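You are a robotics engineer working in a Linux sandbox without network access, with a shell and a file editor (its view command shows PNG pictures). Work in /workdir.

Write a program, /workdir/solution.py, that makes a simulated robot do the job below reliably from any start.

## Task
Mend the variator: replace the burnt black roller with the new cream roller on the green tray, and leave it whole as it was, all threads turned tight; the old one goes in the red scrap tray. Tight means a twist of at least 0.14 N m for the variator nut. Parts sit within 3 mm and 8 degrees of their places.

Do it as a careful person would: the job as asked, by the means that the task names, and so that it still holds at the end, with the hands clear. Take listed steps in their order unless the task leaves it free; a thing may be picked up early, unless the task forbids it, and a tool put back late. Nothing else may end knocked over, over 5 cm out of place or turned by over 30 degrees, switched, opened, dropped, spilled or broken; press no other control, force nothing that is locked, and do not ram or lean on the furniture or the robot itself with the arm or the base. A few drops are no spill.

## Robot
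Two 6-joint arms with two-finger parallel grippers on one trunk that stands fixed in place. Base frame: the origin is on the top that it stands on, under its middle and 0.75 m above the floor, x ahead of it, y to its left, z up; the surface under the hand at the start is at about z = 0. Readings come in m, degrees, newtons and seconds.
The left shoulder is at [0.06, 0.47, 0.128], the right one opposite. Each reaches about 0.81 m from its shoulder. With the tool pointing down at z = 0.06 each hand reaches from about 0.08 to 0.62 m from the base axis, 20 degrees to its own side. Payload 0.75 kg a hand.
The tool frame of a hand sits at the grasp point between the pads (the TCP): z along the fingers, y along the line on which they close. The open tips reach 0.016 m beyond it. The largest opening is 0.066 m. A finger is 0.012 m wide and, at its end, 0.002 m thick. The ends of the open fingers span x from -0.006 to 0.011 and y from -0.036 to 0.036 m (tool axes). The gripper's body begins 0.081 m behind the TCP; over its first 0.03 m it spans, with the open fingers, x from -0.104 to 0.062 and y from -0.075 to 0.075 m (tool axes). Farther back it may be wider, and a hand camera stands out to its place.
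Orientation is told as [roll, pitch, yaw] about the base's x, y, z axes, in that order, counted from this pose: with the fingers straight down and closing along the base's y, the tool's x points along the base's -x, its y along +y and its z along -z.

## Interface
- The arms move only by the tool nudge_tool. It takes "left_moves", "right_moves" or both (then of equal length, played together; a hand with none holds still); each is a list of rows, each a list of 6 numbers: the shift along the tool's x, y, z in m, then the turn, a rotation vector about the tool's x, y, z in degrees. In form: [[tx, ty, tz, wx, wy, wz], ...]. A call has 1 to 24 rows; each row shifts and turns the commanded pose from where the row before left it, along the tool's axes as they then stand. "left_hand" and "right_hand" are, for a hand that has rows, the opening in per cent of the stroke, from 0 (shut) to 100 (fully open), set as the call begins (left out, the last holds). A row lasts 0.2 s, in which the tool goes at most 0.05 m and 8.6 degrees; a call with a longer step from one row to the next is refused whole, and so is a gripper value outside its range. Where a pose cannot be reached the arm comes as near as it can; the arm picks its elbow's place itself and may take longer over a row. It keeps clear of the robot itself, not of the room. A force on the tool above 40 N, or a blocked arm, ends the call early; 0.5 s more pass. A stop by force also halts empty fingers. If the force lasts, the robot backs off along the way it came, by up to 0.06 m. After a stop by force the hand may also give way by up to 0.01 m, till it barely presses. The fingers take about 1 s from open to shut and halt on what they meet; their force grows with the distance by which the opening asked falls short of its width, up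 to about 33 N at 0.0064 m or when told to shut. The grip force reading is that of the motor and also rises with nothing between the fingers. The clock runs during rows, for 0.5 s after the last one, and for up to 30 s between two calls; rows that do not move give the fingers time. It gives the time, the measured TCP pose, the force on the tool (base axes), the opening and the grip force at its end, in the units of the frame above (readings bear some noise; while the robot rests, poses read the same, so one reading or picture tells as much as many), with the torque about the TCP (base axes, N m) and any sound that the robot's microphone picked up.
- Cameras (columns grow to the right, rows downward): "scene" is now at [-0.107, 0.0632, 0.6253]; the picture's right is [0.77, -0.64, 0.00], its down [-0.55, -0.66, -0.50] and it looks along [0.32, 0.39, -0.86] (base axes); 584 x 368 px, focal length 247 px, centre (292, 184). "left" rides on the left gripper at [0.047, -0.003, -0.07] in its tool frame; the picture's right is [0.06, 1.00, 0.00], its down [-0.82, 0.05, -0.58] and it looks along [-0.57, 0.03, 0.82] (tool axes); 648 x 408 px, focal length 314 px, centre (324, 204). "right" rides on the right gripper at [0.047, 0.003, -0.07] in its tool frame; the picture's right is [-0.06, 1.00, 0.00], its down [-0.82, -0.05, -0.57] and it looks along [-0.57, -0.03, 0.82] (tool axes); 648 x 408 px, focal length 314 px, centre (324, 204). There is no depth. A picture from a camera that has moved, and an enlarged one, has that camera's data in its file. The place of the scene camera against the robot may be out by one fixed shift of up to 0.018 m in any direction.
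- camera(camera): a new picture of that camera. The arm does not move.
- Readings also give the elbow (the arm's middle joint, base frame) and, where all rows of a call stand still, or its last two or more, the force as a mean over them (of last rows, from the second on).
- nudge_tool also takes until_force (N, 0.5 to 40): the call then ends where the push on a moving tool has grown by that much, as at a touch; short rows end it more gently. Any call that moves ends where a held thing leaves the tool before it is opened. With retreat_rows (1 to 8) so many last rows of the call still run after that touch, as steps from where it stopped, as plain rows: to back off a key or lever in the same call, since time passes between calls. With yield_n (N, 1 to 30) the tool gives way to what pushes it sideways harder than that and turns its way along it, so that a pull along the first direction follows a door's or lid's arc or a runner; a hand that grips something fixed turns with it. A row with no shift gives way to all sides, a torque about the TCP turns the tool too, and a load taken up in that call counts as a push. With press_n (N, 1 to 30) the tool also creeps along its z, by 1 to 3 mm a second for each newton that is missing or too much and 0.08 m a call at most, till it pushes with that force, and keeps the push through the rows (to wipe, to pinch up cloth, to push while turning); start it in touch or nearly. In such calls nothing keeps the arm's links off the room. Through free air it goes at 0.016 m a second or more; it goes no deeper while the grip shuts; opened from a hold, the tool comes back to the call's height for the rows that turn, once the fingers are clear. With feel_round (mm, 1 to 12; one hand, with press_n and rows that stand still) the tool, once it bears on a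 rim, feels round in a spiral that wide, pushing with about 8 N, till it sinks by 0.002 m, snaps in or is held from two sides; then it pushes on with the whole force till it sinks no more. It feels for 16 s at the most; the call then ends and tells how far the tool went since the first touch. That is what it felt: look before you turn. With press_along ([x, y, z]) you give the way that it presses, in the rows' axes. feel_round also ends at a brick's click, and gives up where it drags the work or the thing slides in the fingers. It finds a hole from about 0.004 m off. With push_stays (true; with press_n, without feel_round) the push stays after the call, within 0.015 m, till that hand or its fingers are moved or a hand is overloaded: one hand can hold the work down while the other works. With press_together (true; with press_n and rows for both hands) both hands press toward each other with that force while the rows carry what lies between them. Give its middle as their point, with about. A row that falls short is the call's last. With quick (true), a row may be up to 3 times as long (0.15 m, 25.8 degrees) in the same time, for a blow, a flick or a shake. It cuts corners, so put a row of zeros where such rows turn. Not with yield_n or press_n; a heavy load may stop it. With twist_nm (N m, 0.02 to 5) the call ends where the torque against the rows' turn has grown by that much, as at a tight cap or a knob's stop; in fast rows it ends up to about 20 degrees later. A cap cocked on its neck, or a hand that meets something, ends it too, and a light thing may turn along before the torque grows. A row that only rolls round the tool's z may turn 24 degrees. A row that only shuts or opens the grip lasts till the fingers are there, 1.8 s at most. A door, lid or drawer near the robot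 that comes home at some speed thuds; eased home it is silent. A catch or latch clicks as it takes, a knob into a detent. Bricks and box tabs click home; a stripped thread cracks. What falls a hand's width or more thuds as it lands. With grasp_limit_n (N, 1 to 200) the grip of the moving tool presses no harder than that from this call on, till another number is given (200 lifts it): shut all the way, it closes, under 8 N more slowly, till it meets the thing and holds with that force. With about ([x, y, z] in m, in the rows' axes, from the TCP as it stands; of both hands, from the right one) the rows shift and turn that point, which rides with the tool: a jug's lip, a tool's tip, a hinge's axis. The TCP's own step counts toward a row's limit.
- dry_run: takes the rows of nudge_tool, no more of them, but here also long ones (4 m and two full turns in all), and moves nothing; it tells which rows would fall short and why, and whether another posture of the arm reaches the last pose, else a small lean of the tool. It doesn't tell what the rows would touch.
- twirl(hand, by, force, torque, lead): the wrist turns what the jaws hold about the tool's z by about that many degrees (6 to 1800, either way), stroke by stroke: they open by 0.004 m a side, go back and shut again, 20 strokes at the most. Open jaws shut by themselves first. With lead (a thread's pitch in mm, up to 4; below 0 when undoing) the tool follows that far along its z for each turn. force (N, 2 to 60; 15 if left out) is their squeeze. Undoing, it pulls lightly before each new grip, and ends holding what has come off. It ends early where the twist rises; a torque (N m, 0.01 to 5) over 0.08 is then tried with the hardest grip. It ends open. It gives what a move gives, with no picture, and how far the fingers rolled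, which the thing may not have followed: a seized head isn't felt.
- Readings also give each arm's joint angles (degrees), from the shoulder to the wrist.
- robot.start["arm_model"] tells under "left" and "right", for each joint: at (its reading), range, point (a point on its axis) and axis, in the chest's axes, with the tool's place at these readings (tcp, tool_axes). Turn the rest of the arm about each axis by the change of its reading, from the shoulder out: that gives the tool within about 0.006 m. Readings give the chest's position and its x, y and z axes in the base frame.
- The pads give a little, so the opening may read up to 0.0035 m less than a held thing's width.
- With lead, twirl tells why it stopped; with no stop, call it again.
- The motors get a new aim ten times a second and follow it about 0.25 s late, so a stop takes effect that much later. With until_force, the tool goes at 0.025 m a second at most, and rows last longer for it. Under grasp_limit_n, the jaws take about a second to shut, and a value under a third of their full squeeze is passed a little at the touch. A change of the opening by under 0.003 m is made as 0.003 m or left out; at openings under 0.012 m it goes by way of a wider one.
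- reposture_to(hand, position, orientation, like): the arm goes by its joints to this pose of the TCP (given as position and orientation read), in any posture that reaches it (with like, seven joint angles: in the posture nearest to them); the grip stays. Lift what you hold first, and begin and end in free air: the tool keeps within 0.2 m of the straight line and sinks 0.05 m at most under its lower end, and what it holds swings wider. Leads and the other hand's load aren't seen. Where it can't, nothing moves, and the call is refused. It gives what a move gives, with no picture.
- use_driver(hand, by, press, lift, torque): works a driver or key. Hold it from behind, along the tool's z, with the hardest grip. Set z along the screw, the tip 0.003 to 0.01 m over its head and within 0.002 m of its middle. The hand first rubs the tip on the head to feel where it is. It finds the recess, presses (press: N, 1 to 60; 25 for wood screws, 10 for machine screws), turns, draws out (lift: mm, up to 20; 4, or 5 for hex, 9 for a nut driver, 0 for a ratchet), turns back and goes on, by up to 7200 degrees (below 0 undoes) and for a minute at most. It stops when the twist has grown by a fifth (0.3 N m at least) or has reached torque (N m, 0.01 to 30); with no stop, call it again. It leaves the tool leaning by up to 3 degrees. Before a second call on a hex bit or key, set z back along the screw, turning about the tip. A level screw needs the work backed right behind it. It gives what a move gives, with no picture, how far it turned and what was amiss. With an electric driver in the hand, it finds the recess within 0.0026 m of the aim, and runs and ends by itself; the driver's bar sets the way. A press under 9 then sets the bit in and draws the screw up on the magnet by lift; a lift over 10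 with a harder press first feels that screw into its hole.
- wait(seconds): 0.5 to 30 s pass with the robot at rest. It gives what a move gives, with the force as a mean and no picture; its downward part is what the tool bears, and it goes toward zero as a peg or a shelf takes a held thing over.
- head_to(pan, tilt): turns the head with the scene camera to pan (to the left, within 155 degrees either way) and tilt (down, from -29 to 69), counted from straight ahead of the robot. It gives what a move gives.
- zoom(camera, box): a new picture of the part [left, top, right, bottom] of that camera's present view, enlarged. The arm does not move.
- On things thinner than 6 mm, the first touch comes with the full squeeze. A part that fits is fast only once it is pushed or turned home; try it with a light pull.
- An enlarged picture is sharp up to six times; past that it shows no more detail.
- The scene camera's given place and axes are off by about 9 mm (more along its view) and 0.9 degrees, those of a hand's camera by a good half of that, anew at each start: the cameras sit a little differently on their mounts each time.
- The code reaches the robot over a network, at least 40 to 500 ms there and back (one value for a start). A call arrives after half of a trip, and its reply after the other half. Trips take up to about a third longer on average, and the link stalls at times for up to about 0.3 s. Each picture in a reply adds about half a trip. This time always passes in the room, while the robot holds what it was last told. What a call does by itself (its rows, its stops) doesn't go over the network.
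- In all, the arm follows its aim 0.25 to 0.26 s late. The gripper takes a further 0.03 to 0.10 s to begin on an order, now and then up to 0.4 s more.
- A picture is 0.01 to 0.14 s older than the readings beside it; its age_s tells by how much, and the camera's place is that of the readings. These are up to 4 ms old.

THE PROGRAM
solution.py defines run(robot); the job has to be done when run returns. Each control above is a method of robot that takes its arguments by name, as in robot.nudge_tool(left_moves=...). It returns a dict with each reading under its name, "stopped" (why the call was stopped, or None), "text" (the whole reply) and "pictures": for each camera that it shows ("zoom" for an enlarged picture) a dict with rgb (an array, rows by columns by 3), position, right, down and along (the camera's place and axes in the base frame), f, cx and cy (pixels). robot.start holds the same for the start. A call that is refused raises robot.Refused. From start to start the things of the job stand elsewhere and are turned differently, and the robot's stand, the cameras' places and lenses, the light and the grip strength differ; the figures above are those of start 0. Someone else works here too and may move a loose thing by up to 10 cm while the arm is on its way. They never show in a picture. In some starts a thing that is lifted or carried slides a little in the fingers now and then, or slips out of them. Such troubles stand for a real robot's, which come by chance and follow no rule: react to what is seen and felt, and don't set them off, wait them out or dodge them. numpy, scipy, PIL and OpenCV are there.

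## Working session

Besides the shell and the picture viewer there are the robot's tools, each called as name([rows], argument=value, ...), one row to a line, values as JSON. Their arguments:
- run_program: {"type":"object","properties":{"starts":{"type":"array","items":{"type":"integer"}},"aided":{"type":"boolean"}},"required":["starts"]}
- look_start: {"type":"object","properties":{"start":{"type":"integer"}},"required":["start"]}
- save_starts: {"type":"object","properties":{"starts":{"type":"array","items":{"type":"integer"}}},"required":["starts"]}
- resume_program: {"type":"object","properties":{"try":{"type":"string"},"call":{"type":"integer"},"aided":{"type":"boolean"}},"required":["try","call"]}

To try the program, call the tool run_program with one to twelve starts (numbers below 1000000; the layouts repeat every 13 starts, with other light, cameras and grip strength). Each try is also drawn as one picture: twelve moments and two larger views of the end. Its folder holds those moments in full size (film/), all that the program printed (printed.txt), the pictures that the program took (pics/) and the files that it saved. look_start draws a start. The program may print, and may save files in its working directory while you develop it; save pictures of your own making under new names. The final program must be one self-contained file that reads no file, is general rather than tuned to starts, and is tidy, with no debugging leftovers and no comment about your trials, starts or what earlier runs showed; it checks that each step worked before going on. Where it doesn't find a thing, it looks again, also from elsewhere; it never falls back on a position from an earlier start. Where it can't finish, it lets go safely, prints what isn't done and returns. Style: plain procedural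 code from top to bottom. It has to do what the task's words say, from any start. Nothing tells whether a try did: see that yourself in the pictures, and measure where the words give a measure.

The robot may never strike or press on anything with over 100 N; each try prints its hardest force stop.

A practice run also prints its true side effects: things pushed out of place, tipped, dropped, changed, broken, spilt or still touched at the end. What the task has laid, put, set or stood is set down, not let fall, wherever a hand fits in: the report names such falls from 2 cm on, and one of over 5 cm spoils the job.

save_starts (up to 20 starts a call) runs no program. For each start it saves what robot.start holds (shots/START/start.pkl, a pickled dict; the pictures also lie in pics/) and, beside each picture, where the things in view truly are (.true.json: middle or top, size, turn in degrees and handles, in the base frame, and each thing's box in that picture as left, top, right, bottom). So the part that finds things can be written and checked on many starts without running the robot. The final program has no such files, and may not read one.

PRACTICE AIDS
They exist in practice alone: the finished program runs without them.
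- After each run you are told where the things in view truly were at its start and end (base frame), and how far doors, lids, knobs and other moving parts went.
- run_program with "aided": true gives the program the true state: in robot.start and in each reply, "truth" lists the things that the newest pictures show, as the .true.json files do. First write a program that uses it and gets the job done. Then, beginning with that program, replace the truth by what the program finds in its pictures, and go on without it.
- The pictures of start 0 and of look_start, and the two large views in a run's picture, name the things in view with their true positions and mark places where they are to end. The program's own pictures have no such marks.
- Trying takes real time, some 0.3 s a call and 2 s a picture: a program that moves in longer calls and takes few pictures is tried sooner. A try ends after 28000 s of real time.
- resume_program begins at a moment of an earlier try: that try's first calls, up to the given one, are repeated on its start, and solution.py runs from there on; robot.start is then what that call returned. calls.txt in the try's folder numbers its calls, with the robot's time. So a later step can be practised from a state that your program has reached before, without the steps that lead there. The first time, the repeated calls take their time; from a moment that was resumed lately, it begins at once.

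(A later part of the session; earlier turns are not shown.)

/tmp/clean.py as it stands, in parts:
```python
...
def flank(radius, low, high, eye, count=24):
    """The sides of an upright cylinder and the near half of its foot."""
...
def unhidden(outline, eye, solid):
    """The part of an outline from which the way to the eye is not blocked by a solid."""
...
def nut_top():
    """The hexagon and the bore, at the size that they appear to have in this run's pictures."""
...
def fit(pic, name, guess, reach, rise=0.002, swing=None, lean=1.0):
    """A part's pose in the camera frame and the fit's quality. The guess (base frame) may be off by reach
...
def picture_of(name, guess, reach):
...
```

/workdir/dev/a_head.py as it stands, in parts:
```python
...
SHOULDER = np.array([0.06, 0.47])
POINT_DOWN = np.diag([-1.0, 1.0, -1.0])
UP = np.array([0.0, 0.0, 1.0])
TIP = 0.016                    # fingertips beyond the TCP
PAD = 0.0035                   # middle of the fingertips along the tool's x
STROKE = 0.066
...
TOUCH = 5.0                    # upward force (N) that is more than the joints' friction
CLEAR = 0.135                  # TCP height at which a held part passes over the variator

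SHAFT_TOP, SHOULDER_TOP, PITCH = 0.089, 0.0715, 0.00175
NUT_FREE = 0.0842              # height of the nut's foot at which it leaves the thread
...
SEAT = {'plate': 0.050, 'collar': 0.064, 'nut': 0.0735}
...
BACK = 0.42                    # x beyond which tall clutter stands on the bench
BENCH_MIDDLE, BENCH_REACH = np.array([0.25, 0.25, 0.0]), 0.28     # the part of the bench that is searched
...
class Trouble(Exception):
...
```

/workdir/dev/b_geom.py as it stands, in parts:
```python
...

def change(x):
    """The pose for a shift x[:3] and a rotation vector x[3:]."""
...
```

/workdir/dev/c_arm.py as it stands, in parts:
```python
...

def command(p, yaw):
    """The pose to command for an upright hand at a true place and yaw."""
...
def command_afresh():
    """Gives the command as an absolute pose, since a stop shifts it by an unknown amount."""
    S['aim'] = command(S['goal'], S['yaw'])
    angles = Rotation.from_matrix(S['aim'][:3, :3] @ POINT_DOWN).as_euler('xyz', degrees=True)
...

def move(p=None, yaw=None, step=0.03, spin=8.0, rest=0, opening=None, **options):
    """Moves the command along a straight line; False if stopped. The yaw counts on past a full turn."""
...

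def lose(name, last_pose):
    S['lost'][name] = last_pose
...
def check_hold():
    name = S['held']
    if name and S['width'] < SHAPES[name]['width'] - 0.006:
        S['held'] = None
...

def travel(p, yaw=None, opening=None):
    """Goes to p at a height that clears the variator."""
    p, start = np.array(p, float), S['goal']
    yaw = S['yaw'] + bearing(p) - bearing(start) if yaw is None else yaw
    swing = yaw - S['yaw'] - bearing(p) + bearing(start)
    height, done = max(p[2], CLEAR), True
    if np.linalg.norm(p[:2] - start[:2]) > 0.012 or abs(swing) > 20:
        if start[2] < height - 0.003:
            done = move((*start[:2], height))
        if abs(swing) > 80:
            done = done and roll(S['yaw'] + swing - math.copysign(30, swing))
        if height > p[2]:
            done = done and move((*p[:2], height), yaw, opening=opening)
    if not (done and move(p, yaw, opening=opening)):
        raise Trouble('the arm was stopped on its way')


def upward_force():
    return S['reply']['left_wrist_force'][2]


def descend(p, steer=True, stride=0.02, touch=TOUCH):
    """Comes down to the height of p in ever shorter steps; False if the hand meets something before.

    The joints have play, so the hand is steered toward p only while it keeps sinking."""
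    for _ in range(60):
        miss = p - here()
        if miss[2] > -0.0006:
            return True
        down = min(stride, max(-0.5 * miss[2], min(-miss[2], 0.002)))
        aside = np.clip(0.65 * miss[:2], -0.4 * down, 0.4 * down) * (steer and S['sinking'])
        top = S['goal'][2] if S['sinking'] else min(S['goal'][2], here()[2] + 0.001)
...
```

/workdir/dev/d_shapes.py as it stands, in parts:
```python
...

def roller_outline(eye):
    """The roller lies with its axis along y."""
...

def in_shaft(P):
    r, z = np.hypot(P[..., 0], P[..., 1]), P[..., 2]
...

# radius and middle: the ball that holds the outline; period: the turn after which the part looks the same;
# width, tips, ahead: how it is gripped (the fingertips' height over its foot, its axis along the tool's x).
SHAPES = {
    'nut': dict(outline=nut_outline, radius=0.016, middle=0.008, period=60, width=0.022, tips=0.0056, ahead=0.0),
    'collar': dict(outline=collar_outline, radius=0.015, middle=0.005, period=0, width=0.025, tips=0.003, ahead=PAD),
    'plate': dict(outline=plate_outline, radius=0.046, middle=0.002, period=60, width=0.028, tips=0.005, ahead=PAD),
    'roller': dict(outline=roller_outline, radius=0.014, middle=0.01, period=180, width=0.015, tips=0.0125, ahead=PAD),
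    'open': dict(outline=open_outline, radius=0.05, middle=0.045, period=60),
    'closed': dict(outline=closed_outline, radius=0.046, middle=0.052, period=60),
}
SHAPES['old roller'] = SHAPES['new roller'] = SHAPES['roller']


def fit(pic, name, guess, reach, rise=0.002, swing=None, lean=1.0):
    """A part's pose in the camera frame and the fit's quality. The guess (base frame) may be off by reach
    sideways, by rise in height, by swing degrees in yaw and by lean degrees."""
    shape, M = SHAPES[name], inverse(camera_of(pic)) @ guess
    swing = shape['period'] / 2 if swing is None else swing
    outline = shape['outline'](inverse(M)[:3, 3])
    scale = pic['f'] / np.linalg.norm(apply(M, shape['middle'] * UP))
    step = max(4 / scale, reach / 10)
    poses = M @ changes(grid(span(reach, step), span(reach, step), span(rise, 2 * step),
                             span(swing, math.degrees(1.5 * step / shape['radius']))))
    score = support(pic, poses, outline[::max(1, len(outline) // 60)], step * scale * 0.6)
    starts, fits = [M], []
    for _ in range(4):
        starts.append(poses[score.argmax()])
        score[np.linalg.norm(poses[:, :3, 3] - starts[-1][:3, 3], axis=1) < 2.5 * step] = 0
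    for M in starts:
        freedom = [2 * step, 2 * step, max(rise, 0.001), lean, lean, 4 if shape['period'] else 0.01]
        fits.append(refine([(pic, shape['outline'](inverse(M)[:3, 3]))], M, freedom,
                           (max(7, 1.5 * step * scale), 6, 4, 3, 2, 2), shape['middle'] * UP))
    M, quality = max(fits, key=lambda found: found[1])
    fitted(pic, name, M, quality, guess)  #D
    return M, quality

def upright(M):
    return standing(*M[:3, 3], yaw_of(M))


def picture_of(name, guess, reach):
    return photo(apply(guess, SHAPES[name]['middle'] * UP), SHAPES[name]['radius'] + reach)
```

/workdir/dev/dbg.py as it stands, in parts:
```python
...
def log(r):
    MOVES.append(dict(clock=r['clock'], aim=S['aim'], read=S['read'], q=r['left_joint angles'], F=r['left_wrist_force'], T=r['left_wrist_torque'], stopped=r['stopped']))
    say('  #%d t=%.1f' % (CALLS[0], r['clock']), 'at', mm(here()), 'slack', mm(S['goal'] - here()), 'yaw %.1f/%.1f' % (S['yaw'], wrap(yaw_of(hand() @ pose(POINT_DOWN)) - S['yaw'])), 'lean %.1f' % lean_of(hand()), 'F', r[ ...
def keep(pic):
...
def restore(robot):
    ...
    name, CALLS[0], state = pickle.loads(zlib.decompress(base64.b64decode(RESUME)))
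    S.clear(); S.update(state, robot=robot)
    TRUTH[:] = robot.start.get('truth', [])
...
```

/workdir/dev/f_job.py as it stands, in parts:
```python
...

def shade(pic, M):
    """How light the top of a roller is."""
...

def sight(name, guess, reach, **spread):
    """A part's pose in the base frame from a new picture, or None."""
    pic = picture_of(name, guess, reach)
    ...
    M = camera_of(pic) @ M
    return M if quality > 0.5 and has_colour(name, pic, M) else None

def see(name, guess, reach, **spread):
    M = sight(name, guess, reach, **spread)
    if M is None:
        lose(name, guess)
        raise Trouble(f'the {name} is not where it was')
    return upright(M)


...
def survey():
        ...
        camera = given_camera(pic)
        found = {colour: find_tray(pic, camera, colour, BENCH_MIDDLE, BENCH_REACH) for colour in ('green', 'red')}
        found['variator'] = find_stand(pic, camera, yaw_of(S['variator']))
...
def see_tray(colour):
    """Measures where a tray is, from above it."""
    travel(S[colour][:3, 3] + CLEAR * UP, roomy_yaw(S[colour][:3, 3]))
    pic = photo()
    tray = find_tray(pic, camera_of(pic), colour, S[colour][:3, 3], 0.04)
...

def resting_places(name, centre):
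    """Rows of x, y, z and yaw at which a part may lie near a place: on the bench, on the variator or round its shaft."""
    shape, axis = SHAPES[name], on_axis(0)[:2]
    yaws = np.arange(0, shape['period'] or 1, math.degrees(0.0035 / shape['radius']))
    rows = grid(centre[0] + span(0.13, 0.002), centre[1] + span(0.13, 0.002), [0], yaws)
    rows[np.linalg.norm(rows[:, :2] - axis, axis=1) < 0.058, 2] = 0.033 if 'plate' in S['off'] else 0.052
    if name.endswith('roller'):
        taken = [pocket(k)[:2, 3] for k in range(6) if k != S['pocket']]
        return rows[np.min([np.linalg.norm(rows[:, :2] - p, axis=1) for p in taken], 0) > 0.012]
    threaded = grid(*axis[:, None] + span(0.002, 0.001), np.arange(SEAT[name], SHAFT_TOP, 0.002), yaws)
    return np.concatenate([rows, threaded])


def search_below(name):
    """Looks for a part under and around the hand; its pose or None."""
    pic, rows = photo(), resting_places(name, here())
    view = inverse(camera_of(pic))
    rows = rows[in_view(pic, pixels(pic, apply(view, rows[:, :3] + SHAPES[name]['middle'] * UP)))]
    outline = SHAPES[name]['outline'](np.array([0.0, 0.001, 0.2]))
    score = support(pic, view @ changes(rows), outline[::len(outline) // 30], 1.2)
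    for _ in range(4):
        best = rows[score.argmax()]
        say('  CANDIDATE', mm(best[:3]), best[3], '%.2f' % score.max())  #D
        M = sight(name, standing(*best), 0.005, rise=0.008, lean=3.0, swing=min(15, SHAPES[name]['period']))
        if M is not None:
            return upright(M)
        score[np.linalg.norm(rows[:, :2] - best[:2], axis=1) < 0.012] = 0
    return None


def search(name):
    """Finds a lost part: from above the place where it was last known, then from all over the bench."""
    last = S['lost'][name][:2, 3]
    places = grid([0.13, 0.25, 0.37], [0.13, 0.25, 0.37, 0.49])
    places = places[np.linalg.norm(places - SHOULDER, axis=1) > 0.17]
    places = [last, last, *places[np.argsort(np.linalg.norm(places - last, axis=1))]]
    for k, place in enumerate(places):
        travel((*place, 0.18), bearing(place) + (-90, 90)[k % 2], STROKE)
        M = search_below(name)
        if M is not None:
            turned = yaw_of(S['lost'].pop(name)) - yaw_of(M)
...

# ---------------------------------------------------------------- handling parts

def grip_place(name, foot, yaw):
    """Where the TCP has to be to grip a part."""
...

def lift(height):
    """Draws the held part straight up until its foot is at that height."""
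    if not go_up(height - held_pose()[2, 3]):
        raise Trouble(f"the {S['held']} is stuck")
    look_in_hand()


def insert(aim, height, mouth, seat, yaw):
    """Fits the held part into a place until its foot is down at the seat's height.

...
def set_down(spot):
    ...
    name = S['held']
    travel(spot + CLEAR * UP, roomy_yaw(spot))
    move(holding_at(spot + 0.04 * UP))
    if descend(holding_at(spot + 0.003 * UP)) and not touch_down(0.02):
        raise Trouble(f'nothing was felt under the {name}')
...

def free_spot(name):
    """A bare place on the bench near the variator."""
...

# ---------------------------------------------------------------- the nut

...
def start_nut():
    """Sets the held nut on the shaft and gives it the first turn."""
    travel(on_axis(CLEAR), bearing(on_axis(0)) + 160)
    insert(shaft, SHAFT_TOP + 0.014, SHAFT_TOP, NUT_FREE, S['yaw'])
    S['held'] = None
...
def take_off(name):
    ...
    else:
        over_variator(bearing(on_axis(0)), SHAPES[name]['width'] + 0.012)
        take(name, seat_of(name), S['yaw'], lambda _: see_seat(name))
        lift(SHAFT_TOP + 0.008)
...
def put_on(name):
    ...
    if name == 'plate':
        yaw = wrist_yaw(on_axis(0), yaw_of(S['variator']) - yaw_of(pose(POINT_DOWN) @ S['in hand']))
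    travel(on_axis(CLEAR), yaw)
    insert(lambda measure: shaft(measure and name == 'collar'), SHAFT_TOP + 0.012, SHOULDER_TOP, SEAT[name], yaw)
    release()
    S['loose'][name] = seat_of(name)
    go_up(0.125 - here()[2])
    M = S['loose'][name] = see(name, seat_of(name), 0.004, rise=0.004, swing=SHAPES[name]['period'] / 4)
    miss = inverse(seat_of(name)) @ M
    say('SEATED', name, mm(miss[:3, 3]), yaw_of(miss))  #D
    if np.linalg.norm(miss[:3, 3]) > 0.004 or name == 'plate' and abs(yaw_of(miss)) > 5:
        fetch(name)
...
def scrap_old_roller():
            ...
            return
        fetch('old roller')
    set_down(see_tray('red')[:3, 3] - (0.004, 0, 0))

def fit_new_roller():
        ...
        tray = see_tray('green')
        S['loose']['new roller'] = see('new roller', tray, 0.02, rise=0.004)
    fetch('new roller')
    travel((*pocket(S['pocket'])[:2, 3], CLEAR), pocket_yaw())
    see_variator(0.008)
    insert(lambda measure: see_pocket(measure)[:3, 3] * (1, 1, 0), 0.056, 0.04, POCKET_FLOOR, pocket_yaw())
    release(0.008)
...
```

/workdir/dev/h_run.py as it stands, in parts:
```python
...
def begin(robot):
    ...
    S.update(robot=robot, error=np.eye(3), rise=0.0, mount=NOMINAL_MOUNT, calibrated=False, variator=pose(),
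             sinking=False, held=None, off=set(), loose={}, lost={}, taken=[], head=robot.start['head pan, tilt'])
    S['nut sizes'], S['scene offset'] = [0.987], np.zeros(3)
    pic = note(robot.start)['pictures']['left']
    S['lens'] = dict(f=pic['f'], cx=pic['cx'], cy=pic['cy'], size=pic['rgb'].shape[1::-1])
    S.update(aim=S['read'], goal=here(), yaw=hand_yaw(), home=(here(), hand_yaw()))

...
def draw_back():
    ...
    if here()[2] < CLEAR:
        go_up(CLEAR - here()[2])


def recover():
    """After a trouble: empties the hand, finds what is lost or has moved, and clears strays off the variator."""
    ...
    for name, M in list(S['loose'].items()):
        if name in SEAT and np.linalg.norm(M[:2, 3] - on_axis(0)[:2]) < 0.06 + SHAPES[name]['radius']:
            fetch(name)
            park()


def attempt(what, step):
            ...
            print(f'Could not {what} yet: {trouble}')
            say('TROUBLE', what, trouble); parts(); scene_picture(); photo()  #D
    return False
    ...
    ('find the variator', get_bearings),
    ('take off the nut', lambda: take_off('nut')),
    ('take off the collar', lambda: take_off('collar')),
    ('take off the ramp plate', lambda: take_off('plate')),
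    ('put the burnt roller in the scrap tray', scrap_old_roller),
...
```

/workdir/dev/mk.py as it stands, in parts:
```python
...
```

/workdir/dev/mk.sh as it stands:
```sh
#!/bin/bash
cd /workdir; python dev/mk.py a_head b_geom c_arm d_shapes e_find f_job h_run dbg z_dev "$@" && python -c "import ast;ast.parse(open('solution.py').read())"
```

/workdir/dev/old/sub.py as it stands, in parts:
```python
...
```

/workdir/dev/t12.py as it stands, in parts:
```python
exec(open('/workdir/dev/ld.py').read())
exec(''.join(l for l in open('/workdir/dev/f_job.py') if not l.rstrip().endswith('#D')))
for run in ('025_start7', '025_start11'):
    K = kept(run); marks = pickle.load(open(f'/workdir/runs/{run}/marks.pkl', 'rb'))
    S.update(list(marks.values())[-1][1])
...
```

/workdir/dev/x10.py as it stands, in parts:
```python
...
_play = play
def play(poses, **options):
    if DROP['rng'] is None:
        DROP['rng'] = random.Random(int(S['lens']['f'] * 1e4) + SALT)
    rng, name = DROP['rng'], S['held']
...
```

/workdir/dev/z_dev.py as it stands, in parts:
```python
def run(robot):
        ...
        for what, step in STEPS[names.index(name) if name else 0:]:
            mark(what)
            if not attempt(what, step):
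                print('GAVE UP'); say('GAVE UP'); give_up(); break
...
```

View /tmp/a.png

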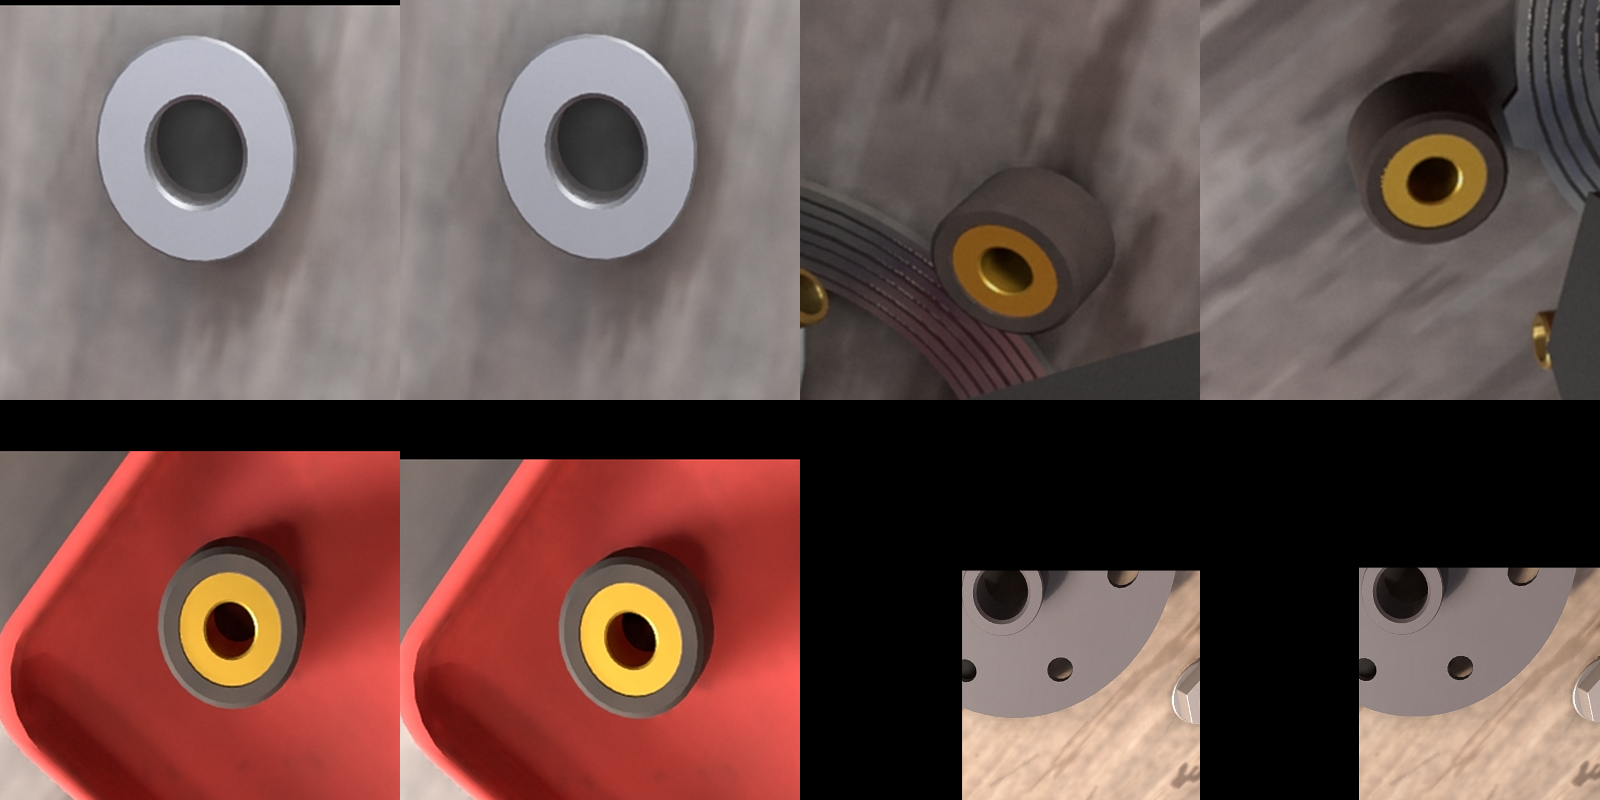

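```bash
cd /workdir; mkdir -p dev/old/v29; cp dev/[a-i]_*.py dev/old/v29/; python - <<'EOF'
import sys; sys.path.insert(0,'dev')
from sub import *
sub('a_head', '''CLEAR = 0.135                  # TCP height at which a held part passes over the variator
''', '''CLEAR = 0.135                  # TCP height at which a held part passes over the variator
TIPPING = -50.0                # how far the hand can lean toward its camera just above the bench
''', '''BENCH_MIDDLE, BENCH_REACH''', '''FRONT = np.array([0.03, 0.19])   # near here the hand has room to lean out toward the bench's front edge
BENCH_MIDDLE, BENCH_REACH''')
sub('b_geom', '''def change(x):''', '''def turn_y(degrees):
    return turn([0, math.radians(degrees), 0])


def change(x):''')
cut('c_arm', 'def command(p, yaw):', 'def play(', '''def attitude(yaw, pitch):
    """The hand's rotation. A pitch below zero leans it toward its camera."""
    return turn_z(yaw) @ turn_y(pitch) @ POINT_DOWN


def command(p, yaw, pitch):
    """The pose to command for the hand to be at a true place and attitude."""
    return pose(lean_error(p).T @ attitude(yaw, pitch), p - S['rise'] * UP)


''')
sub('c_arm', "command(S['goal'], S['yaw'])", "command(S['goal'], S['yaw'], S['pitch'])")
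cut('c_arm', 'def move(', 'def lose(', '''def move(p=None, yaw=None, pitch=None, step=0.03, spin=8.0, rest=0, opening=None, heights=None, **options):
    """Moves the command along a straight line, or over it at the heights that a function gives; False if stopped.

    The yaw counts on past a full turn."""
    old, height = np.r_[S['goal'], S['yaw'], S['pitch']], here()[2]
    new = np.r_[old[:3] if p is None else p, old[3] if yaw is None else yaw, old[4] if pitch is None else pitch]
    if opening is not None:
        options['left_hand'] = float(np.clip(100 * opening / STROKE, 0, 100))
    way = np.linspace(old, new, 100)
    if heights:
        way[1:-1, 2] = [heights(point[:3]) for point in way[1:-1]]
    pieces = np.diff(way, axis=0)
    rows = np.maximum(np.linalg.norm(pieces[:, :3], axis=1) / step, np.linalg.norm(pieces[:, 3:], axis=1) / spin)
    rows = np.r_[0, np.cumsum(rows)]
    marks = np.linspace(0, rows[-1], max(1, math.ceil(rows[-1] - 1e-6)) + 1)
    way = np.stack([np.interp(marks, rows, column) for column in way.T], 1)
    poses = [command(point[:3], *point[3:]) for point in way]
    behind = Rotation.from_matrix(S['aim'][:3, :3].T @ poses[0][:3, :3]).magnitude() > 0.002
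    done = play(poses[0 if behind or spin > 8 else 1:] + poses[-1:] * rest, **options)
    if done:
        S['goal'], S['yaw'], S['pitch'] = new[:3], new[3], new[4]
    else:
        halfway = (old[3] + new[3]) / 2
        S['goal'], S['yaw'] = here(), halfway + wrap(hand_yaw() - halfway)
        S['pitch'] = np.clip(math.degrees(math.asin(hand()[2, 0])), *sorted((old[4], new[4])))
        command_afresh()
    if abs(new[2] - old[2]) > 1e-6:
        S['sinking'] = done and not heights and here()[2] < height - 0.0005
    log(S['reply'])  #D
    check_hold()
    return done


''')
sub('c_arm', "SHAPES[name]['width'] - 0.006", "shape_of(name)['width'] - 0.006")
cut('c_arm', 'def travel(', 'def upward_force', '''def travel(p, yaw=None, opening=None):
    """Goes to p at a height that clears the variator."""
    p, start = np.array(p, float), S['goal']
    yaw = S['yaw'] + bearing(p) - bearing(start) if yaw is None else yaw
    swing = yaw - S['yaw'] - bearing(p) + bearing(start)
    height, done = max(p[2], CLEAR), True
    if np.linalg.norm(p[:2] - start[:2]) > 0.012 or abs(swing) > 20:
        if start[2] < height - 0.003:
            done = move((*start[:2], max(start[2], CLEAR)))
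        if abs(swing) > 80:
            done = done and roll(S['yaw'] + swing - math.copysign(30, swing))
        if height > p[2]:
            done = done and move((*p[:2], height), yaw, opening=opening)
    if not (done and move(p, yaw, opening=opening)):
        raise Trouble('the arm was stopped on its way')


def headroom(p):
    """The TCP height at which the held part clears the shaft, the pulley or what lies on the bench at p."""
    shape = shape_of(S['held'])
    gap = np.linalg.norm(p[:2] - S['variator'][:2, 3]) - shape['radius']
    return np.interp(gap, [0.015, 0.021, 0.075, 0.09], [CLEAR, 0.098, 0.098, 0.068]) + max(shape['tips'] - 0.0125, 0)


def carry(p, yaw):
    """Takes the held part to above p, no higher than need be, so that it cannot fall far."""
    if not move((*p[:2], headroom(p)), yaw, step=0.02, heights=headroom):
        raise Trouble('the arm was stopped on its way')


''')
cut('d_shapes', 'def roller_outline', 'def in_shaft', '''def lying_cylinder(radius, length, eye):
    """A cylinder on its side, with its axis along y."""
    lying = pose(turn([-math.pi / 2, 0, 0]), (0, 0, radius))
    x, y, z = apply(inverse(lying), eye)
    facing, half = math.degrees(math.atan2(y, x)), math.degrees(math.acos(radius / math.hypot(x, y)))
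    sides = [turn_z(facing + side * half)[:2, 0] * radius for side in (-1, 1)]
    parts = [segment((*side, -0.4 * length), (*side, 0.4 * length), 14) for side in sides]
    for end in (-1, 1):
        rim = (radius - 0.0003, end * (length / 2 - 0.0004))
        parts.append(ring(*rim, 16, start=facing - 80, end=facing + 80))
        if end * z > 0.02:
            parts.append(ring(*rim, 14, start=facing + 100, end=facing + 260))
    return moved(lying, np.concatenate(parts))


def roller_outline(eye):
    return lying_cylinder(0.01, 0.015, eye)


def standing_roller_outline(eye):
    return np.concatenate([ring(0.0072, 0.015, 36), ring(0.0036, 0.015, 20), flank(0.01, 0.001, 0.014, eye)])


def collar_on_edge_outline(eye):
    return moved(pose(turn_z(90)), lying_cylinder(0.0125, 0.009, turn_z(-90) @ eye))


def upturned_nut_outline(eye):
    return np.concatenate([ring(0.0135, 0.013, 48), ring(0.0068, 0.013, 30)])


def in_nut(P):
    r, z = np.hypot(P[..., 0], P[..., 1]), P[..., 2]
    return (z > 0) & (z < 0.013) & (r < np.where(z < 0.0025, 0.0135, 0.0115))


def nut_on_side_outline(eye):
    """It rests on its flange and a flat, with its top toward x."""
    lying = pose(turn_y(103), (-0.0063, 0, 0.0136))
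    corner = segment((0.011, 0.00635, 0.003), (0.011, 0.00635, 0.012), 6)
    outline = np.concatenate([nut_top()[:48], sixfold(corner), ring(0.0135, 0.0, 40), ring(0.0135, 0.002, 40)])
    return moved(lying, unhidden(outline, apply(inverse(lying), eye), in_nut))


def leaning_plate(angle):
    """The shape of the plate when one side of it is propped up; it faces toward x."""
    rise = 0.054 * math.sin(math.radians(angle))
    rings = np.concatenate([ring(0.054, 0.002, 90), ring(0.0135, 0.014, 30), ring(0.0097, 0.014, 24)])
    outline = moved(pose(turn_y(angle), (-rise / 6, 0, rise)), rings)
    return dict(outline=lambda eye: outline, radius=0.05, middle=rise + 0.009, period=360, width=0.028,
                tips=rise + 0.0055, ahead=PAD, tilt=angle, lean=4.0)


''')
cut('d_shapes', '# radius and middle', 'def fit(', '''# radius and middle: the ball that holds the outline; period: the turn after which the part looks the same;
# width, tips, ahead: how it is gripped (the fingertips' height over its foot, its axis along the tool's x);
# skin: points that show its colour; tilt: how far a part that has fallen over is to be tipped back.
SHAPES = {
    'open': dict(outline=open_outline, radius=0.05, middle=0.045, period=60),
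    'closed': dict(outline=closed_outline, radius=0.046, middle=0.052, period=60),
    'nut': dict(outline=nut_outline, radius=0.016, middle=0.008, period=60, width=0.022, tips=0.0056, ahead=0.0),
    'collar': dict(outline=collar_outline, radius=0.015, middle=0.005, period=0, width=0.025, tips=0.003, ahead=PAD,
                   skin=ring(0.0108, 0.009, 24)[:, 0]),
    'plate': dict(outline=plate_outline, radius=0.046, middle=0.002, period=60, width=0.028, tips=0.005, ahead=PAD),
    'roller': dict(outline=roller_outline, radius=0.014, middle=0.01, period=180, width=0.015, tips=0.0125, ahead=PAD,
                   skin=grid(span(0.004, 0.002), span(0.004, 0.002), [0.0195])),
    'nut upside down': dict(outline=upturned_nut_outline, radius=0.016, middle=0.01, period=0, width=0.026,
                            tips=0.005, ahead=0.007, tilt=80),
    'nut on its side': dict(outline=nut_on_side_outline, radius=0.016, middle=0.013, period=360, width=0.026,
                            tips=0.009, ahead=PAD, tilt=60),
    'collar on edge': dict(outline=collar_on_edge_outline, radius=0.015, middle=0.0125, period=180, width=0.025,
                           tips=0.009, ahead=PAD, tilt=50, skin=grid(span(0.003, 0.001), span(0.004, 0.002), [0.024])),
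    'roller on end': dict(outline=standing_roller_outline, radius=0.014, middle=0.01, period=0, width=0.02,
                          tips=0.005, ahead=0.006, tilt=80, skin=ring(0.0086, 0.015, 24)[:, 0]),
    'plate askew': leaning_plate(8), 'plate aslant': leaning_plate(16), 'plate steep': leaning_plate(25),
}


def kind(name):
    return name.split()[-1]


def shape_of(name):
    """The shape of a part as it lies at present."""
    return SHAPES[S['lies'].get(name, kind(name))]


''')
sub('d_shapes', "swing=None, lean=1.0):", "swing=30, lean=1.0):",
"""    shape, M = SHAPES[name], inverse(camera_of(pic)) @ guess
    swing = shape['period'] / 2 if swing is None else swing
""", """    shape, M = shape_of(name), inverse(camera_of(pic)) @ guess
    swing, lean = min(swing, shape['period'] / 2), max(lean, shape.get('lean', 0))
""",
'''def upright(M):
    return standing(*M[:3, 3], yaw_of(M))
''', '''def upright(name, M):
    """A part's pose, set level about its middle."""
    middle = shape_of(name)['middle'] * UP
    return standing(*(apply(M, middle) - middle), yaw_of(M))
''', "SHAPES[name]['middle'] * UP), SHAPES[name]['radius'] + reach)", "shape_of(name)['middle'] * UP), shape_of(name)['radius'] + reach)")

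cut('f_job', 'def shade(', 'def sight(', '''def skin_colours(pic, M, shape):
    return sample(pic['rgb'], pixels(pic, apply(inverse(camera_of(pic)) @ M, shape['skin']))).astype(float)


def shade(pic, M, shape=SHAPES['roller']):
    return np.median(skin_colours(pic, M, shape).sum(1))


def has_colour(name, pic, M):
    """Tells the brass collar from other rings, and the two rollers from each other."""
    if name == 'collar':
        red, green, blue = skin_colours(pic, M, shape_of(name)).T
        return np.median((green - blue) / (red + 20)) > 0.2
    return kind(name) != 'roller' or (shade(pic, M, shape_of(name)) > S['half shade']) == (name == 'new roller')


''')
sub('f_job', '''    """A part's pose in the base frame from a new picture, or None."""''', '''    """A part's pose in the base frame from a new picture, and how well it matches (0 to 1)."""''',
"    return M if quality > 0.5 and has_colour(name, pic, M) else None", "    return upright(name, M), quality * has_colour(name, pic, M)",
'''    M = sight(name, guess, reach, **spread)
    if M is None:
''', '''    M, quality = sight(name, guess, reach, **spread)
    if quality < 0.5:
''', '''is not where it was')
    return upright(M)
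''', '''is not where it was')
    return M
''', '''    travel(S[colour][:3, 3] + CLEAR * UP, roomy_yaw(S[colour][:3, 3]))
''', '''    (carry if S['held'] else travel)(S[colour][:3, 3] + CLEAR * UP, roomy_yaw(S[colour][:3, 3]))
''')
cut('f_job', 'def resting_places(', '# ---------------------------------------------------------------- handling', '''def resting_places(name, centre):
    """Rows of x, y, z and yaw at which a part may lie near a place: on the bench, the variator or round its shaft."""
    shape, axis = shape_of(name), on_axis(0)[:2]
    count = np.clip(round(math.radians(shape['period']) * shape['radius'] / 0.0035), 1, 20)
    yaws = np.arange(count) * shape['period'] / count
    spots = grid(centre[0] + span(0.13, 0.002), centre[1] + span(0.13, 0.002), [0])
    spots[np.linalg.norm(spots[:, :2] - axis, axis=1) < 0.058, 2] = 0.033 if 'plate' in S['off'] else 0.052
    others = [M[:2, 3] for other, M in S['loose'].items() if other != 'plate']
    if kind(name) == 'roller':
        others += [pocket(k)[:2, 3] for k in range(6) if k != S['pocket']]
    for other in others:
        spots = spots[np.linalg.norm(spots[:, :2] - other, axis=1) > 0.012]
    spots = spots[np.linalg.norm(spots[:, :2] - axis, axis=1) > 0.009 + shape['radius']]
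    if name in SEAT and 'tilt' not in shape:
        spots = np.r_[spots, grid(*axis[:, None] + span(0.002, 0.001), np.arange(SEAT[name], SHAFT_TOP, 0.002))]
    return np.c_[np.repeat(spots, count, 0), np.tile(yaws, len(spots))]


def likeliest_places(name, pic):
    """The few poses at which a part's outline best matches a picture."""
    shape, view, rows = shape_of(name), inverse(camera_of(pic)), resting_places(name, here())
    rows = rows[in_view(pic, pixels(pic, apply(view, rows[:, :3] + shape['middle'] * UP)))]
    outline = shape['outline'](np.array([0.0, 0.001, 0.2]))
    score = support(pic, view @ changes(rows), outline[::len(outline) // 30], 1.2)
    for _ in range(3):
        best = rows[score.argmax()]
        say('  CANDIDATE', S['lies'][name], mm(best[:3]), '%.0f' % best[3], '%.2f' % score.max())  #D
        yield standing(*best)
        score[np.linalg.norm(rows[:, :2] - best[:2], axis=1) < 0.012] = 0


def search_below(name):
    """Looks under and around the hand for a part, whichever way it lies; its pose or None."""
    pic, found = photo(), []
    for way in SHAPES:
        if way.startswith(kind(name)):
            S['lies'][name] = way
            for guess in likeliest_places(name, pic):
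                found.append((*sight(name, guess, 0.005, rise=0.008, lean=3.0, swing=15), way))
    M, quality, S['lies'][name] = max(found, key=lambda match: match[1])
    say('FOUND', name, S['lies'][name], mm(M[:3, 3]), 'yaw %.0f q %.2f' % (yaw_of(M), quality)); parts()  #D
    return M if quality > 0.55 else None


def search(name):
    """Finds a lost part: from above the place where it was last known, then from all over the bench."""
    last = S['lost'][name][:2, 3]
    places = grid([0.05, 0.15, 0.25, 0.35], [0.13, 0.25, 0.37, 0.49])
    places = places[np.linalg.norm(places - SHOULDER, axis=1) > 0.17]
    places = [last, last, *places[np.argsort(np.linalg.norm(places - last, axis=1))]]
    for k, place in enumerate(places):
        travel((*place, 0.18), bearing(place) + (-90, 90)[k % 2], STROKE)
        M = search_below(name)
        if M is not None:
            S['turned'][name] = S['turned'].get(name, 0) + yaw_of(M) - yaw_of(S['lost'].pop(name))
            S['loose'][name] = M
            return
    raise Trouble(f'the {name} is nowhere to be seen')


''')
cut('f_job', 'def grip_place(', 'def lift(', '''def grip_place(name, foot, yaw, pitch=0):
    """Where the TCP has to be to grip a part."""
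    shape = shape_of(name)
    return foot + shape['tips'] * UP - attitude(yaw, pitch) @ (shape['ahead'], 0, TIP)


def grip(name, p):
    """Comes down to p and shuts the fingers on a part."""
    if not descend(p) and here()[2] > p[2] + 0.0025:
        raise Trouble(f'the fingers met something above the {name}')
    if abs(shut() - shape_of(name)['width']) > 0.003:
        raise Trouble(f'the fingers did not close on the {name}')


def hold(name, M):
    S['held'], S['in hand'] = name, inverse(pose(attitude(hand_yaw(), S['pitch']), here())) @ M
    S['off'].add(name)
    S['loose'].pop(name, None)


def take(name, M, yaw, look_again, pitch=0):
    """Goes to a part at M, measures it once more from close by, and grips it."""
    above = grip_place(name, M[:3, 3], yaw, pitch) + 0.018 * UP
    move(above, yaw, pitch, step=0.015, opening=shape_of(name)['width'] + 0.012)
    M = look_again(M)
    grip(name, grip_place(name, M[:3, 3], yaw, pitch))
    hold(name, M)
    parts()  #D


def held_pose():
    return hand() @ S['in hand']


def look_in_hand():
    """Measures how the held part sits between the fingers."""
    name = S['held']
    for reach, swing, lean in ((0.003, 4.5, 3.0), (0.008, 12, 8.0)):
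        pic = picture_of(name, held_pose(), reach + 0.002)
        M, quality = fit(pic, name, upright(name, held_pose()), reach, reach + 0.001, swing, lean)
        say('IN HAND', name, mm(S['in hand'][:3, 3]), '->', mm((S['mount'] @ M)[:3, 3]), 'lean %.1f' % lean_of(S['mount'] @ M))  #D
        parts()  #D
        if quality > 0.5:
            S['in hand'] = S['mount'] @ M
            return
    raise Trouble(f'the {name} is not made out between the fingers')


def holding_at(foot):
    """Where the TCP has to be for the held part's foot to be at a place."""
    return foot - attitude(S['yaw'], S['pitch']) @ S['in hand'][:3, 3]


''')
sub('f_job', '''        raise Trouble(f"the {S['held']} is stuck")
    look_in_hand()
''', '''        raise Trouble(f"the {S['held']} is stuck")
    if S['pitch']:
        move(pitch=0)
    else:
        look_in_hand()
''', '''    travel(spot + CLEAR * UP, roomy_yaw(spot))
    move(holding_at(spot + 0.04 * UP))
''', '''    carry(spot, roomy_yaw(spot))
    move(holding_at(spot + 0.025 * UP))
''')
cut('f_job', 'def free_spot(', '# ---------------------------------------------------------------- the nut', '''def free_spot(name, near):
    """A bare place on the bench."""
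    size = 0.056 if name == 'plate' else 0.02
    spots = grid(np.arange(0.02 + size, BACK - 0.11, 0.01), np.arange(0.12 + size, 0.53 - size, 0.01))
    things = [(SHOULDER, 0.195 - size), (S['variator'][:2, 3], 0.08 if name == 'plate' else 0.105)]
    things += [(S[tray][:2, 3], 0.075) for tray in ('green', 'red')] + [(p, 0.06) for p in S['taken']]
    things += [(M[:2, 3], 0.08 if other == 'plate' else 0.045) for other, M in S['loose'].items()]
    room = np.min([np.linalg.norm(spots - centre, axis=1) - radius - size for centre, radius in things], 0)
    cost = np.linalg.norm(spots - near, axis=1) + 20 * np.maximum(-room, 0)
    return np.array([*spots[cost.argmin()], 0.0])


def park():
    """Puts the held part down beside the variator."""
    if 'tilt' in shape_of(S['held']):
        tip_over()
    else:
        set_down(free_spot(S['held'], on_axis(0)[:2]))


def roomiest_yaw(p):
    """The yaw at p that turns the gripper's bulky side away from all tall things."""
    yaws = bearing(p) + np.array([-135, -90, -45, 0, 45, 90, 135])
    corners = np.array([p + grid([0.06, 0.14], [-0.075, 0.075], [0]) @ turn_z(yaw).T for yaw in yaws])[..., :2]
    things = [(SHOULDER, 0.08), (on_axis(0)[:2], 0.06), (np.zeros(2), 0.03)]
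    room = [np.linalg.norm(corners - centre, axis=2) - radius for centre, radius in things] + [BACK - corners[..., 0]]
    return yaws[np.min(room, (0, 2)).argmax()]


def grip_yaw(name, M):
    """The hand's yaw for gripping a loose part; beside the variator, the camera is on the outer side."""
    shape, p, inward = shape_of(name), M[:3, 3], on_axis(0)[:2] - M[:2, 3]
    yaw = roomy_yaw(p)
    if 0.015 < np.linalg.norm(inward) < 0.1:
        yaw = wrist_yaw(p, math.degrees(math.atan2(inward[1], inward[0])), 180, yaw)
    if shape['period'] > 60:
        return np.clip(wrist_yaw(p, yaw_of(M), shape['period'], yaw), bearing(p) - 165, bearing(p) + 165)
    if 'tilt' in shape:
        return roomiest_yaw(p)
    return wrist_yaw(p, yaw_of(M) + 90, 60, yaw) if name == 'nut' else yaw


def pick_up(name, pitch=0):
    M = S['loose'][name]
    over = np.linalg.norm(M[:2, 3] - on_axis(0)[:2]) < 0.06
    height = 0.125 if over else 0.075 + max(shape_of(name)['tips'] - 0.0125, 0)
    travel((*M[:2, 3], height), grip_yaw(name, M), shape_of(name)['width'] + 0.012)
    M = see(name, M, 0.01, rise=0.006)
    take(name, M, grip_yaw(name, M), lambda M: see(name, M, 0.003, rise=0.003, swing=5), pitch)
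    lift(SHAFT_TOP + 0.008 if over else M[2, 3] + 0.02)


def tip_over():
    """Puts a part that had fallen over down with the hand leaning, so that it comes to lie another way."""
    name, shape = S['held'], shape_of(S['held'])
    spot = free_spot(name, FRONT)
    carry(spot, 0)
    move(pitch=max(-shape['tilt'], TIPPING))
    if descend(spot + 0.04 * UP) and not touch_down(0.035):
        raise Trouble(f'nothing was felt under the {name}')
    parts()  #D
    lose(name, held_pose())
    release()
    go_up(0.04)
    move(pitch=0)
    search(name)


def fetch(name):
    """Picks up a loose part. One that has fallen over is set right first."""
    for _ in range(4):
        if 'tilt' not in shape_of(name):
            return pick_up(name)
        pick_up(name, max(shape_of(name)['tilt'] + TIPPING, 0))
        tip_over()
    raise Trouble(f'the {name} does not stay the right way up')


''')
sub('f_job', '''    travel(on_axis(CLEAR), bearing(on_axis(0)) + 160)
''', '''    carry(on_axis(0), bearing(on_axis(0)) + 160)
''', "S['yaw'], lambda _: see_seat(name))", "S['yaw'], lambda _: see_seat(name))",
"over_variator(bearing(on_axis(0)), SHAPES[name]['width'] + 0.012)", "over_variator(bearing(on_axis(0)), SHAPES[name]['width'] + 0.012)",
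'''        yaw = wrist_yaw(on_axis(0), yaw_of(S['variator']) - yaw_of(pose(POINT_DOWN) @ S['in hand']))
    travel(on_axis(CLEAR), yaw)
''', '''        former = yaw_of(S['variator']) + 60 * round(S['turned'].get(name, 0) / 60)
        yaw = wrist_yaw(on_axis(0), former - yaw_of(pose(POINT_DOWN) @ S['in hand']))
    carry(on_axis(0), yaw)
''', '''    S['loose'][name] = seat_of(name)
    go_up(0.125 - here()[2])
    M = S['loose'][name] = see(name, seat_of(name), 0.004, rise=0.004, swing=SHAPES[name]['period'] / 4)
    miss = inverse(seat_of(name)) @ M
''', '''    S['loose'][name] = standing(*on_axis(SEAT[name]), yaw_of(held_pose()))
    go_up(0.125 - here()[2])
    S['loose'][name] = see(name, S['loose'][name], 0.004, rise=0.004, swing=15)
    miss = inverse(seat_of(name)) @ S['loose'][name]
''', "abs(yaw_of(miss)) > 5", "abs(wrap(yaw_of(miss), 60)) > 5",
'''        fetch('old roller')
    set_down(''', '''        pick_up('old roller')
    set_down(''', "see('new roller', tray, 0.02, rise=0.004)", "see('new roller', tray, 0.02, rise=0.004, swing=90)",
'''    travel((*pocket(S['pocket'])[:2, 3], CLEAR), pocket_yaw())
    see_variator(0.008)
''', '''    carry(pocket(S['pocket'])[:3, 3], pocket_yaw())
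    see_variator(0.008)
''')
sub('h_run', "sinking=False, held=None, off=set(), loose={}, lost={}, taken=[], head=robot.start['head pan, tilt'])",
"sinking=False, held=None, off=set(), loose={}, lost={}, lies={}, turned={}, taken=[])",
"S['nut sizes'], S['scene offset'] = [0.987], np.zeros(3)", "S['nut sizes'], S['scene offset'], S['head'] = [0.987], np.zeros(3), robot.start['head pan, tilt']",
"yaw=hand_yaw(), home", "yaw=hand_yaw(), pitch=0.0, home",
'''        go_up(CLEAR - here()[2])
''', '''        go_up(CLEAR - here()[2])
    if S['pitch']:
        move(pitch=0)
''', '''        if name in SEAT and np.linalg.norm(M[:2, 3] - on_axis(0)[:2]) < 0.06 + SHAPES[name]['radius']:
            fetch(name)
            park()
''', '''        near = np.linalg.norm(M[:2, 3] - on_axis(0)[:2]) < 0.06 + shape_of(name)['radius']
        if name in SEAT and (near or 'tilt' in shape_of(name)):
            fetch(name)
            park()
''')
sub('dbg', "'lean %.1f' % lean_of(hand())", "'lean %.1f' % lean_of(hand())")
EOF
grep -n "SHAPES\[\|upright(" dev/[a-h]_*.py; sed -i "s/random.Random(int(S\['lens'\]\['f'\] \* 1e4) + SALT)/random.Random(int(S['variator'][0, 3] * 1e9) + SALT)/" dev/x10.py; dev/mk.sh
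```

```text
dev/d_shapes.py:156:    return SHAPES[S['lies'].get(name, kind(name))]
dev/d_shapes.py:183:def upright(name, M):
dev/f_job.py:12:def shade(pic, M, shape=SHAPES['roller']):
dev/f_job.py:29:    return upright(name, M), quality * has_colour(name, pic, M)
dev/f_job.py:228:        M, quality = fit(pic, name, upright(name, held_pose()), reach, reach + 0.001, swing, lean)
dev/f_job.py:511:        over_variator(bearing(on_axis(0)), SHAPES[name]['width'] + 0.012)
```

```bash
cd /workdir; python - <<'EOF'
import sys; sys.path.insert(0,'dev')
from sub import *
sub('d_shapes', "tips=0.005, ahead=0.007, tilt=80", "tips=0.005, ahead=0.0, tilt=80", "tips=0.005, ahead=0.006, tilt=80", "tips=0.005, ahead=0.002, tilt=80")
sub('c_arm', '''        if start[2] < height - 0.003:
            done = move((*start[:2], max(start[2], CLEAR)))
''', '''        if start[2] < CLEAR - 0.003:
            done = move((*start[:2], CLEAR))
''', '''    shape = shape_of(S['held'])
    gap = np.linalg.norm(p[:2] - S['variator'][:2, 3]) - shape['radius']
    return np.interp(gap, [0.015, 0.021, 0.075, 0.09], [CLEAR, 0.098, 0.098, 0.068]) + max(shape['tips'] - 0.0125, 0)
''', '''    gap = np.linalg.norm(p[:2] - S['variator'][:2, 3]) - (0.056 if S['held'] == 'plate' else 0.01)
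    height = np.interp(gap, [0.02, 0.026, 0.08, 0.095], [CLEAR, 0.098, 0.098, 0.068])
    return height + max(shape_of(S['held'])['tips'] - 0.0125, 0)
''')
sub('h_run', "say('TROUBLE', what, trouble); parts(); scene_picture(); photo()  #D", "say('TROUBLE', what, trouble); parts(); scene_picture(); photo(); mark(f'{what}!{tried}')  #D")
sub('z_dev', '''            command_afresh()
        names''', '''            command_afresh()
            if '!' in name:
                name = name.split('!')[0]
                S['first'] = True
        names''', '''            mark(what)
            if not attempt(what, step):''', '''            mark(what)
            if not attempt(what, lambda: (S.pop('first', 0) and (recover(), command_afresh()), step())):''')
sub('dbg', "S.clear(); S.update(state, robot=robot)", "S.clear(); S.update(dict(lies={}, turned={}, pitch=0.0), **state, robot=robot)")
exec(open('/workdir/dev/ld.py').read())
# hand-made marks for older runs
import copy
def patch(run, base, picno, name, foot):
    f=f'/workdir/runs/{run}/marks.pkl'; marks=pickle.load(open(f,'rb')); st=copy.deepcopy(marks[base][1]); K=kept(run)
    pic=K[picno]; st.update(pic['state']); S.update(st); H=corrected(pic['read'])
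    st['goal']=H[:3,3]; st['yaw']=bearing(H[:3,3])+wrap(yaw_of(H@pose(POINT_DOWN))-bearing(H[:3,3]))
    st['off'].add(name); st['lost']={name:standing(*H[:2,3])}; st['loose'].pop(name,None); st['held']=None
    marks[base+'!0']=(pic['call'],st); pickle.dump(marks,open(f,'wb')); print(run,pic['call'])
patch('029_start31','take off the nut',16,'nut',0)
K=kept('029_start25'); i=[k for k,p in enumerate(K) if p['call']==161][0]; patch('029_start25','take off the ramp plate',i,'plate',0)
EOF
dev/mk.sh -r 029_start31 'take off the nut!0'
```

```text
029_start31 104
029_start25 161
resume 029_start31 call 104 size 177800
```

resume_program(try="029_start31", call=104, aided=true)

```text
start 31: the program ran to its end; ended at 352 s after 109 calls; force stops 0; side effects: none; picture: runs/030_start31/film.png
truly, at the start (base frame, m): variator pulley on its stand middle [0.224, 0.309, 0.045], turned -53.0 degrees; cream roller middle [0.223, 0.099, 0.014], turned -163.0 degrees; ramp plate middle [0.224, 0.309, 0.057], turned -53.0 degrees; variator nut middle [0.224, 0.309, 0.08], turned -53.0 degrees; scrap top [0.334, 0.145, 0.004], turned -89.0 degrees; clutch pressure plate middle [0.49, -0.328, 0.017], turned -80.0 degrees; cardboard scrap middle [0.53, -0.541, 0.001], turned -90.0 degrees; blue flat screwdriver middle [0.545, -0.361, 0.009], turned 93.0 degrees; worn brake shoe middle [0.475, -0.31, 0.013], turned 38.0 degrees; emery stick middle [0.394, -0.27, 0.003], turned 8.0 degrees; gear lever middle [0.629, -0.365, 0.026], turned -88.0 degrees; primary gear middle [0.666, -0.446, 0.059], turned -12.0 degrees; starter motor middle [0.661, -0.363, 0.036], turned -117.0 degrees; clutch plate middle [0.618, -0.29, 0.039], turned -72.0 degrees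; float bowl middle [0.425, -0.187, 0.018], turned -120.0 degrees; finned cylinder middle [0.688, -0.445, 0.022], turned 105.0 degrees
truly, at the end (base frame, m): variator pulley on its stand middle [0.224, 0.309, 0.045], turned -53.0 degrees; cream roller middle [0.223, 0.099, 0.014], turned -163.0 degrees; ramp plate middle [0.224, 0.309, 0.057], turned -53.0 degrees; spacer collar middle [0.224, 0.309, 0.069], turned -53.0 degrees; variator nut middle [0.083, 0.255, 0.007], turned -95.0 degrees; scrap top [0.334, 0.145, 0.004], turned -89.0 degrees; clutch pressure plate middle [0.49, -0.328, 0.017], turned -80.0 degrees; cardboard scrap middle [0.53, -0.541, 0.001], turned -90.0 degrees; blue flat screwdriver middle [0.545, -0.361, 0.009], turned 93.0 degrees; worn brake shoe middle [0.475, -0.31, 0.013], turned 38.0 degrees; emery stick middle [0.394, -0.27, 0.003], turned 8.0 degrees; gear lever middle [0.629, -0.365, 0.026], turned -88.0 degrees; primary gear middle [0.666, -0.446, 0.059], turned -12.0 degrees; starter motor middle [0.661, -0.363, 0.036], turned -117.0 degrees; clutch plate middle [0.618, -0.29, 0.039], turned -72.0 degrees; float bowl middle [0.425, -0.187, 0.018], turned -120.0 degrees
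Could not take off the nut yet: the nut is not where it was
Could not take off the nut yet: the nut is not where it was
Could not take off the nut yet: the nut is not where it was
Could not take off the nut yet: the nut is not where it was
Could not take off the nut yet: the nut is not where it was
GAVE UP
```

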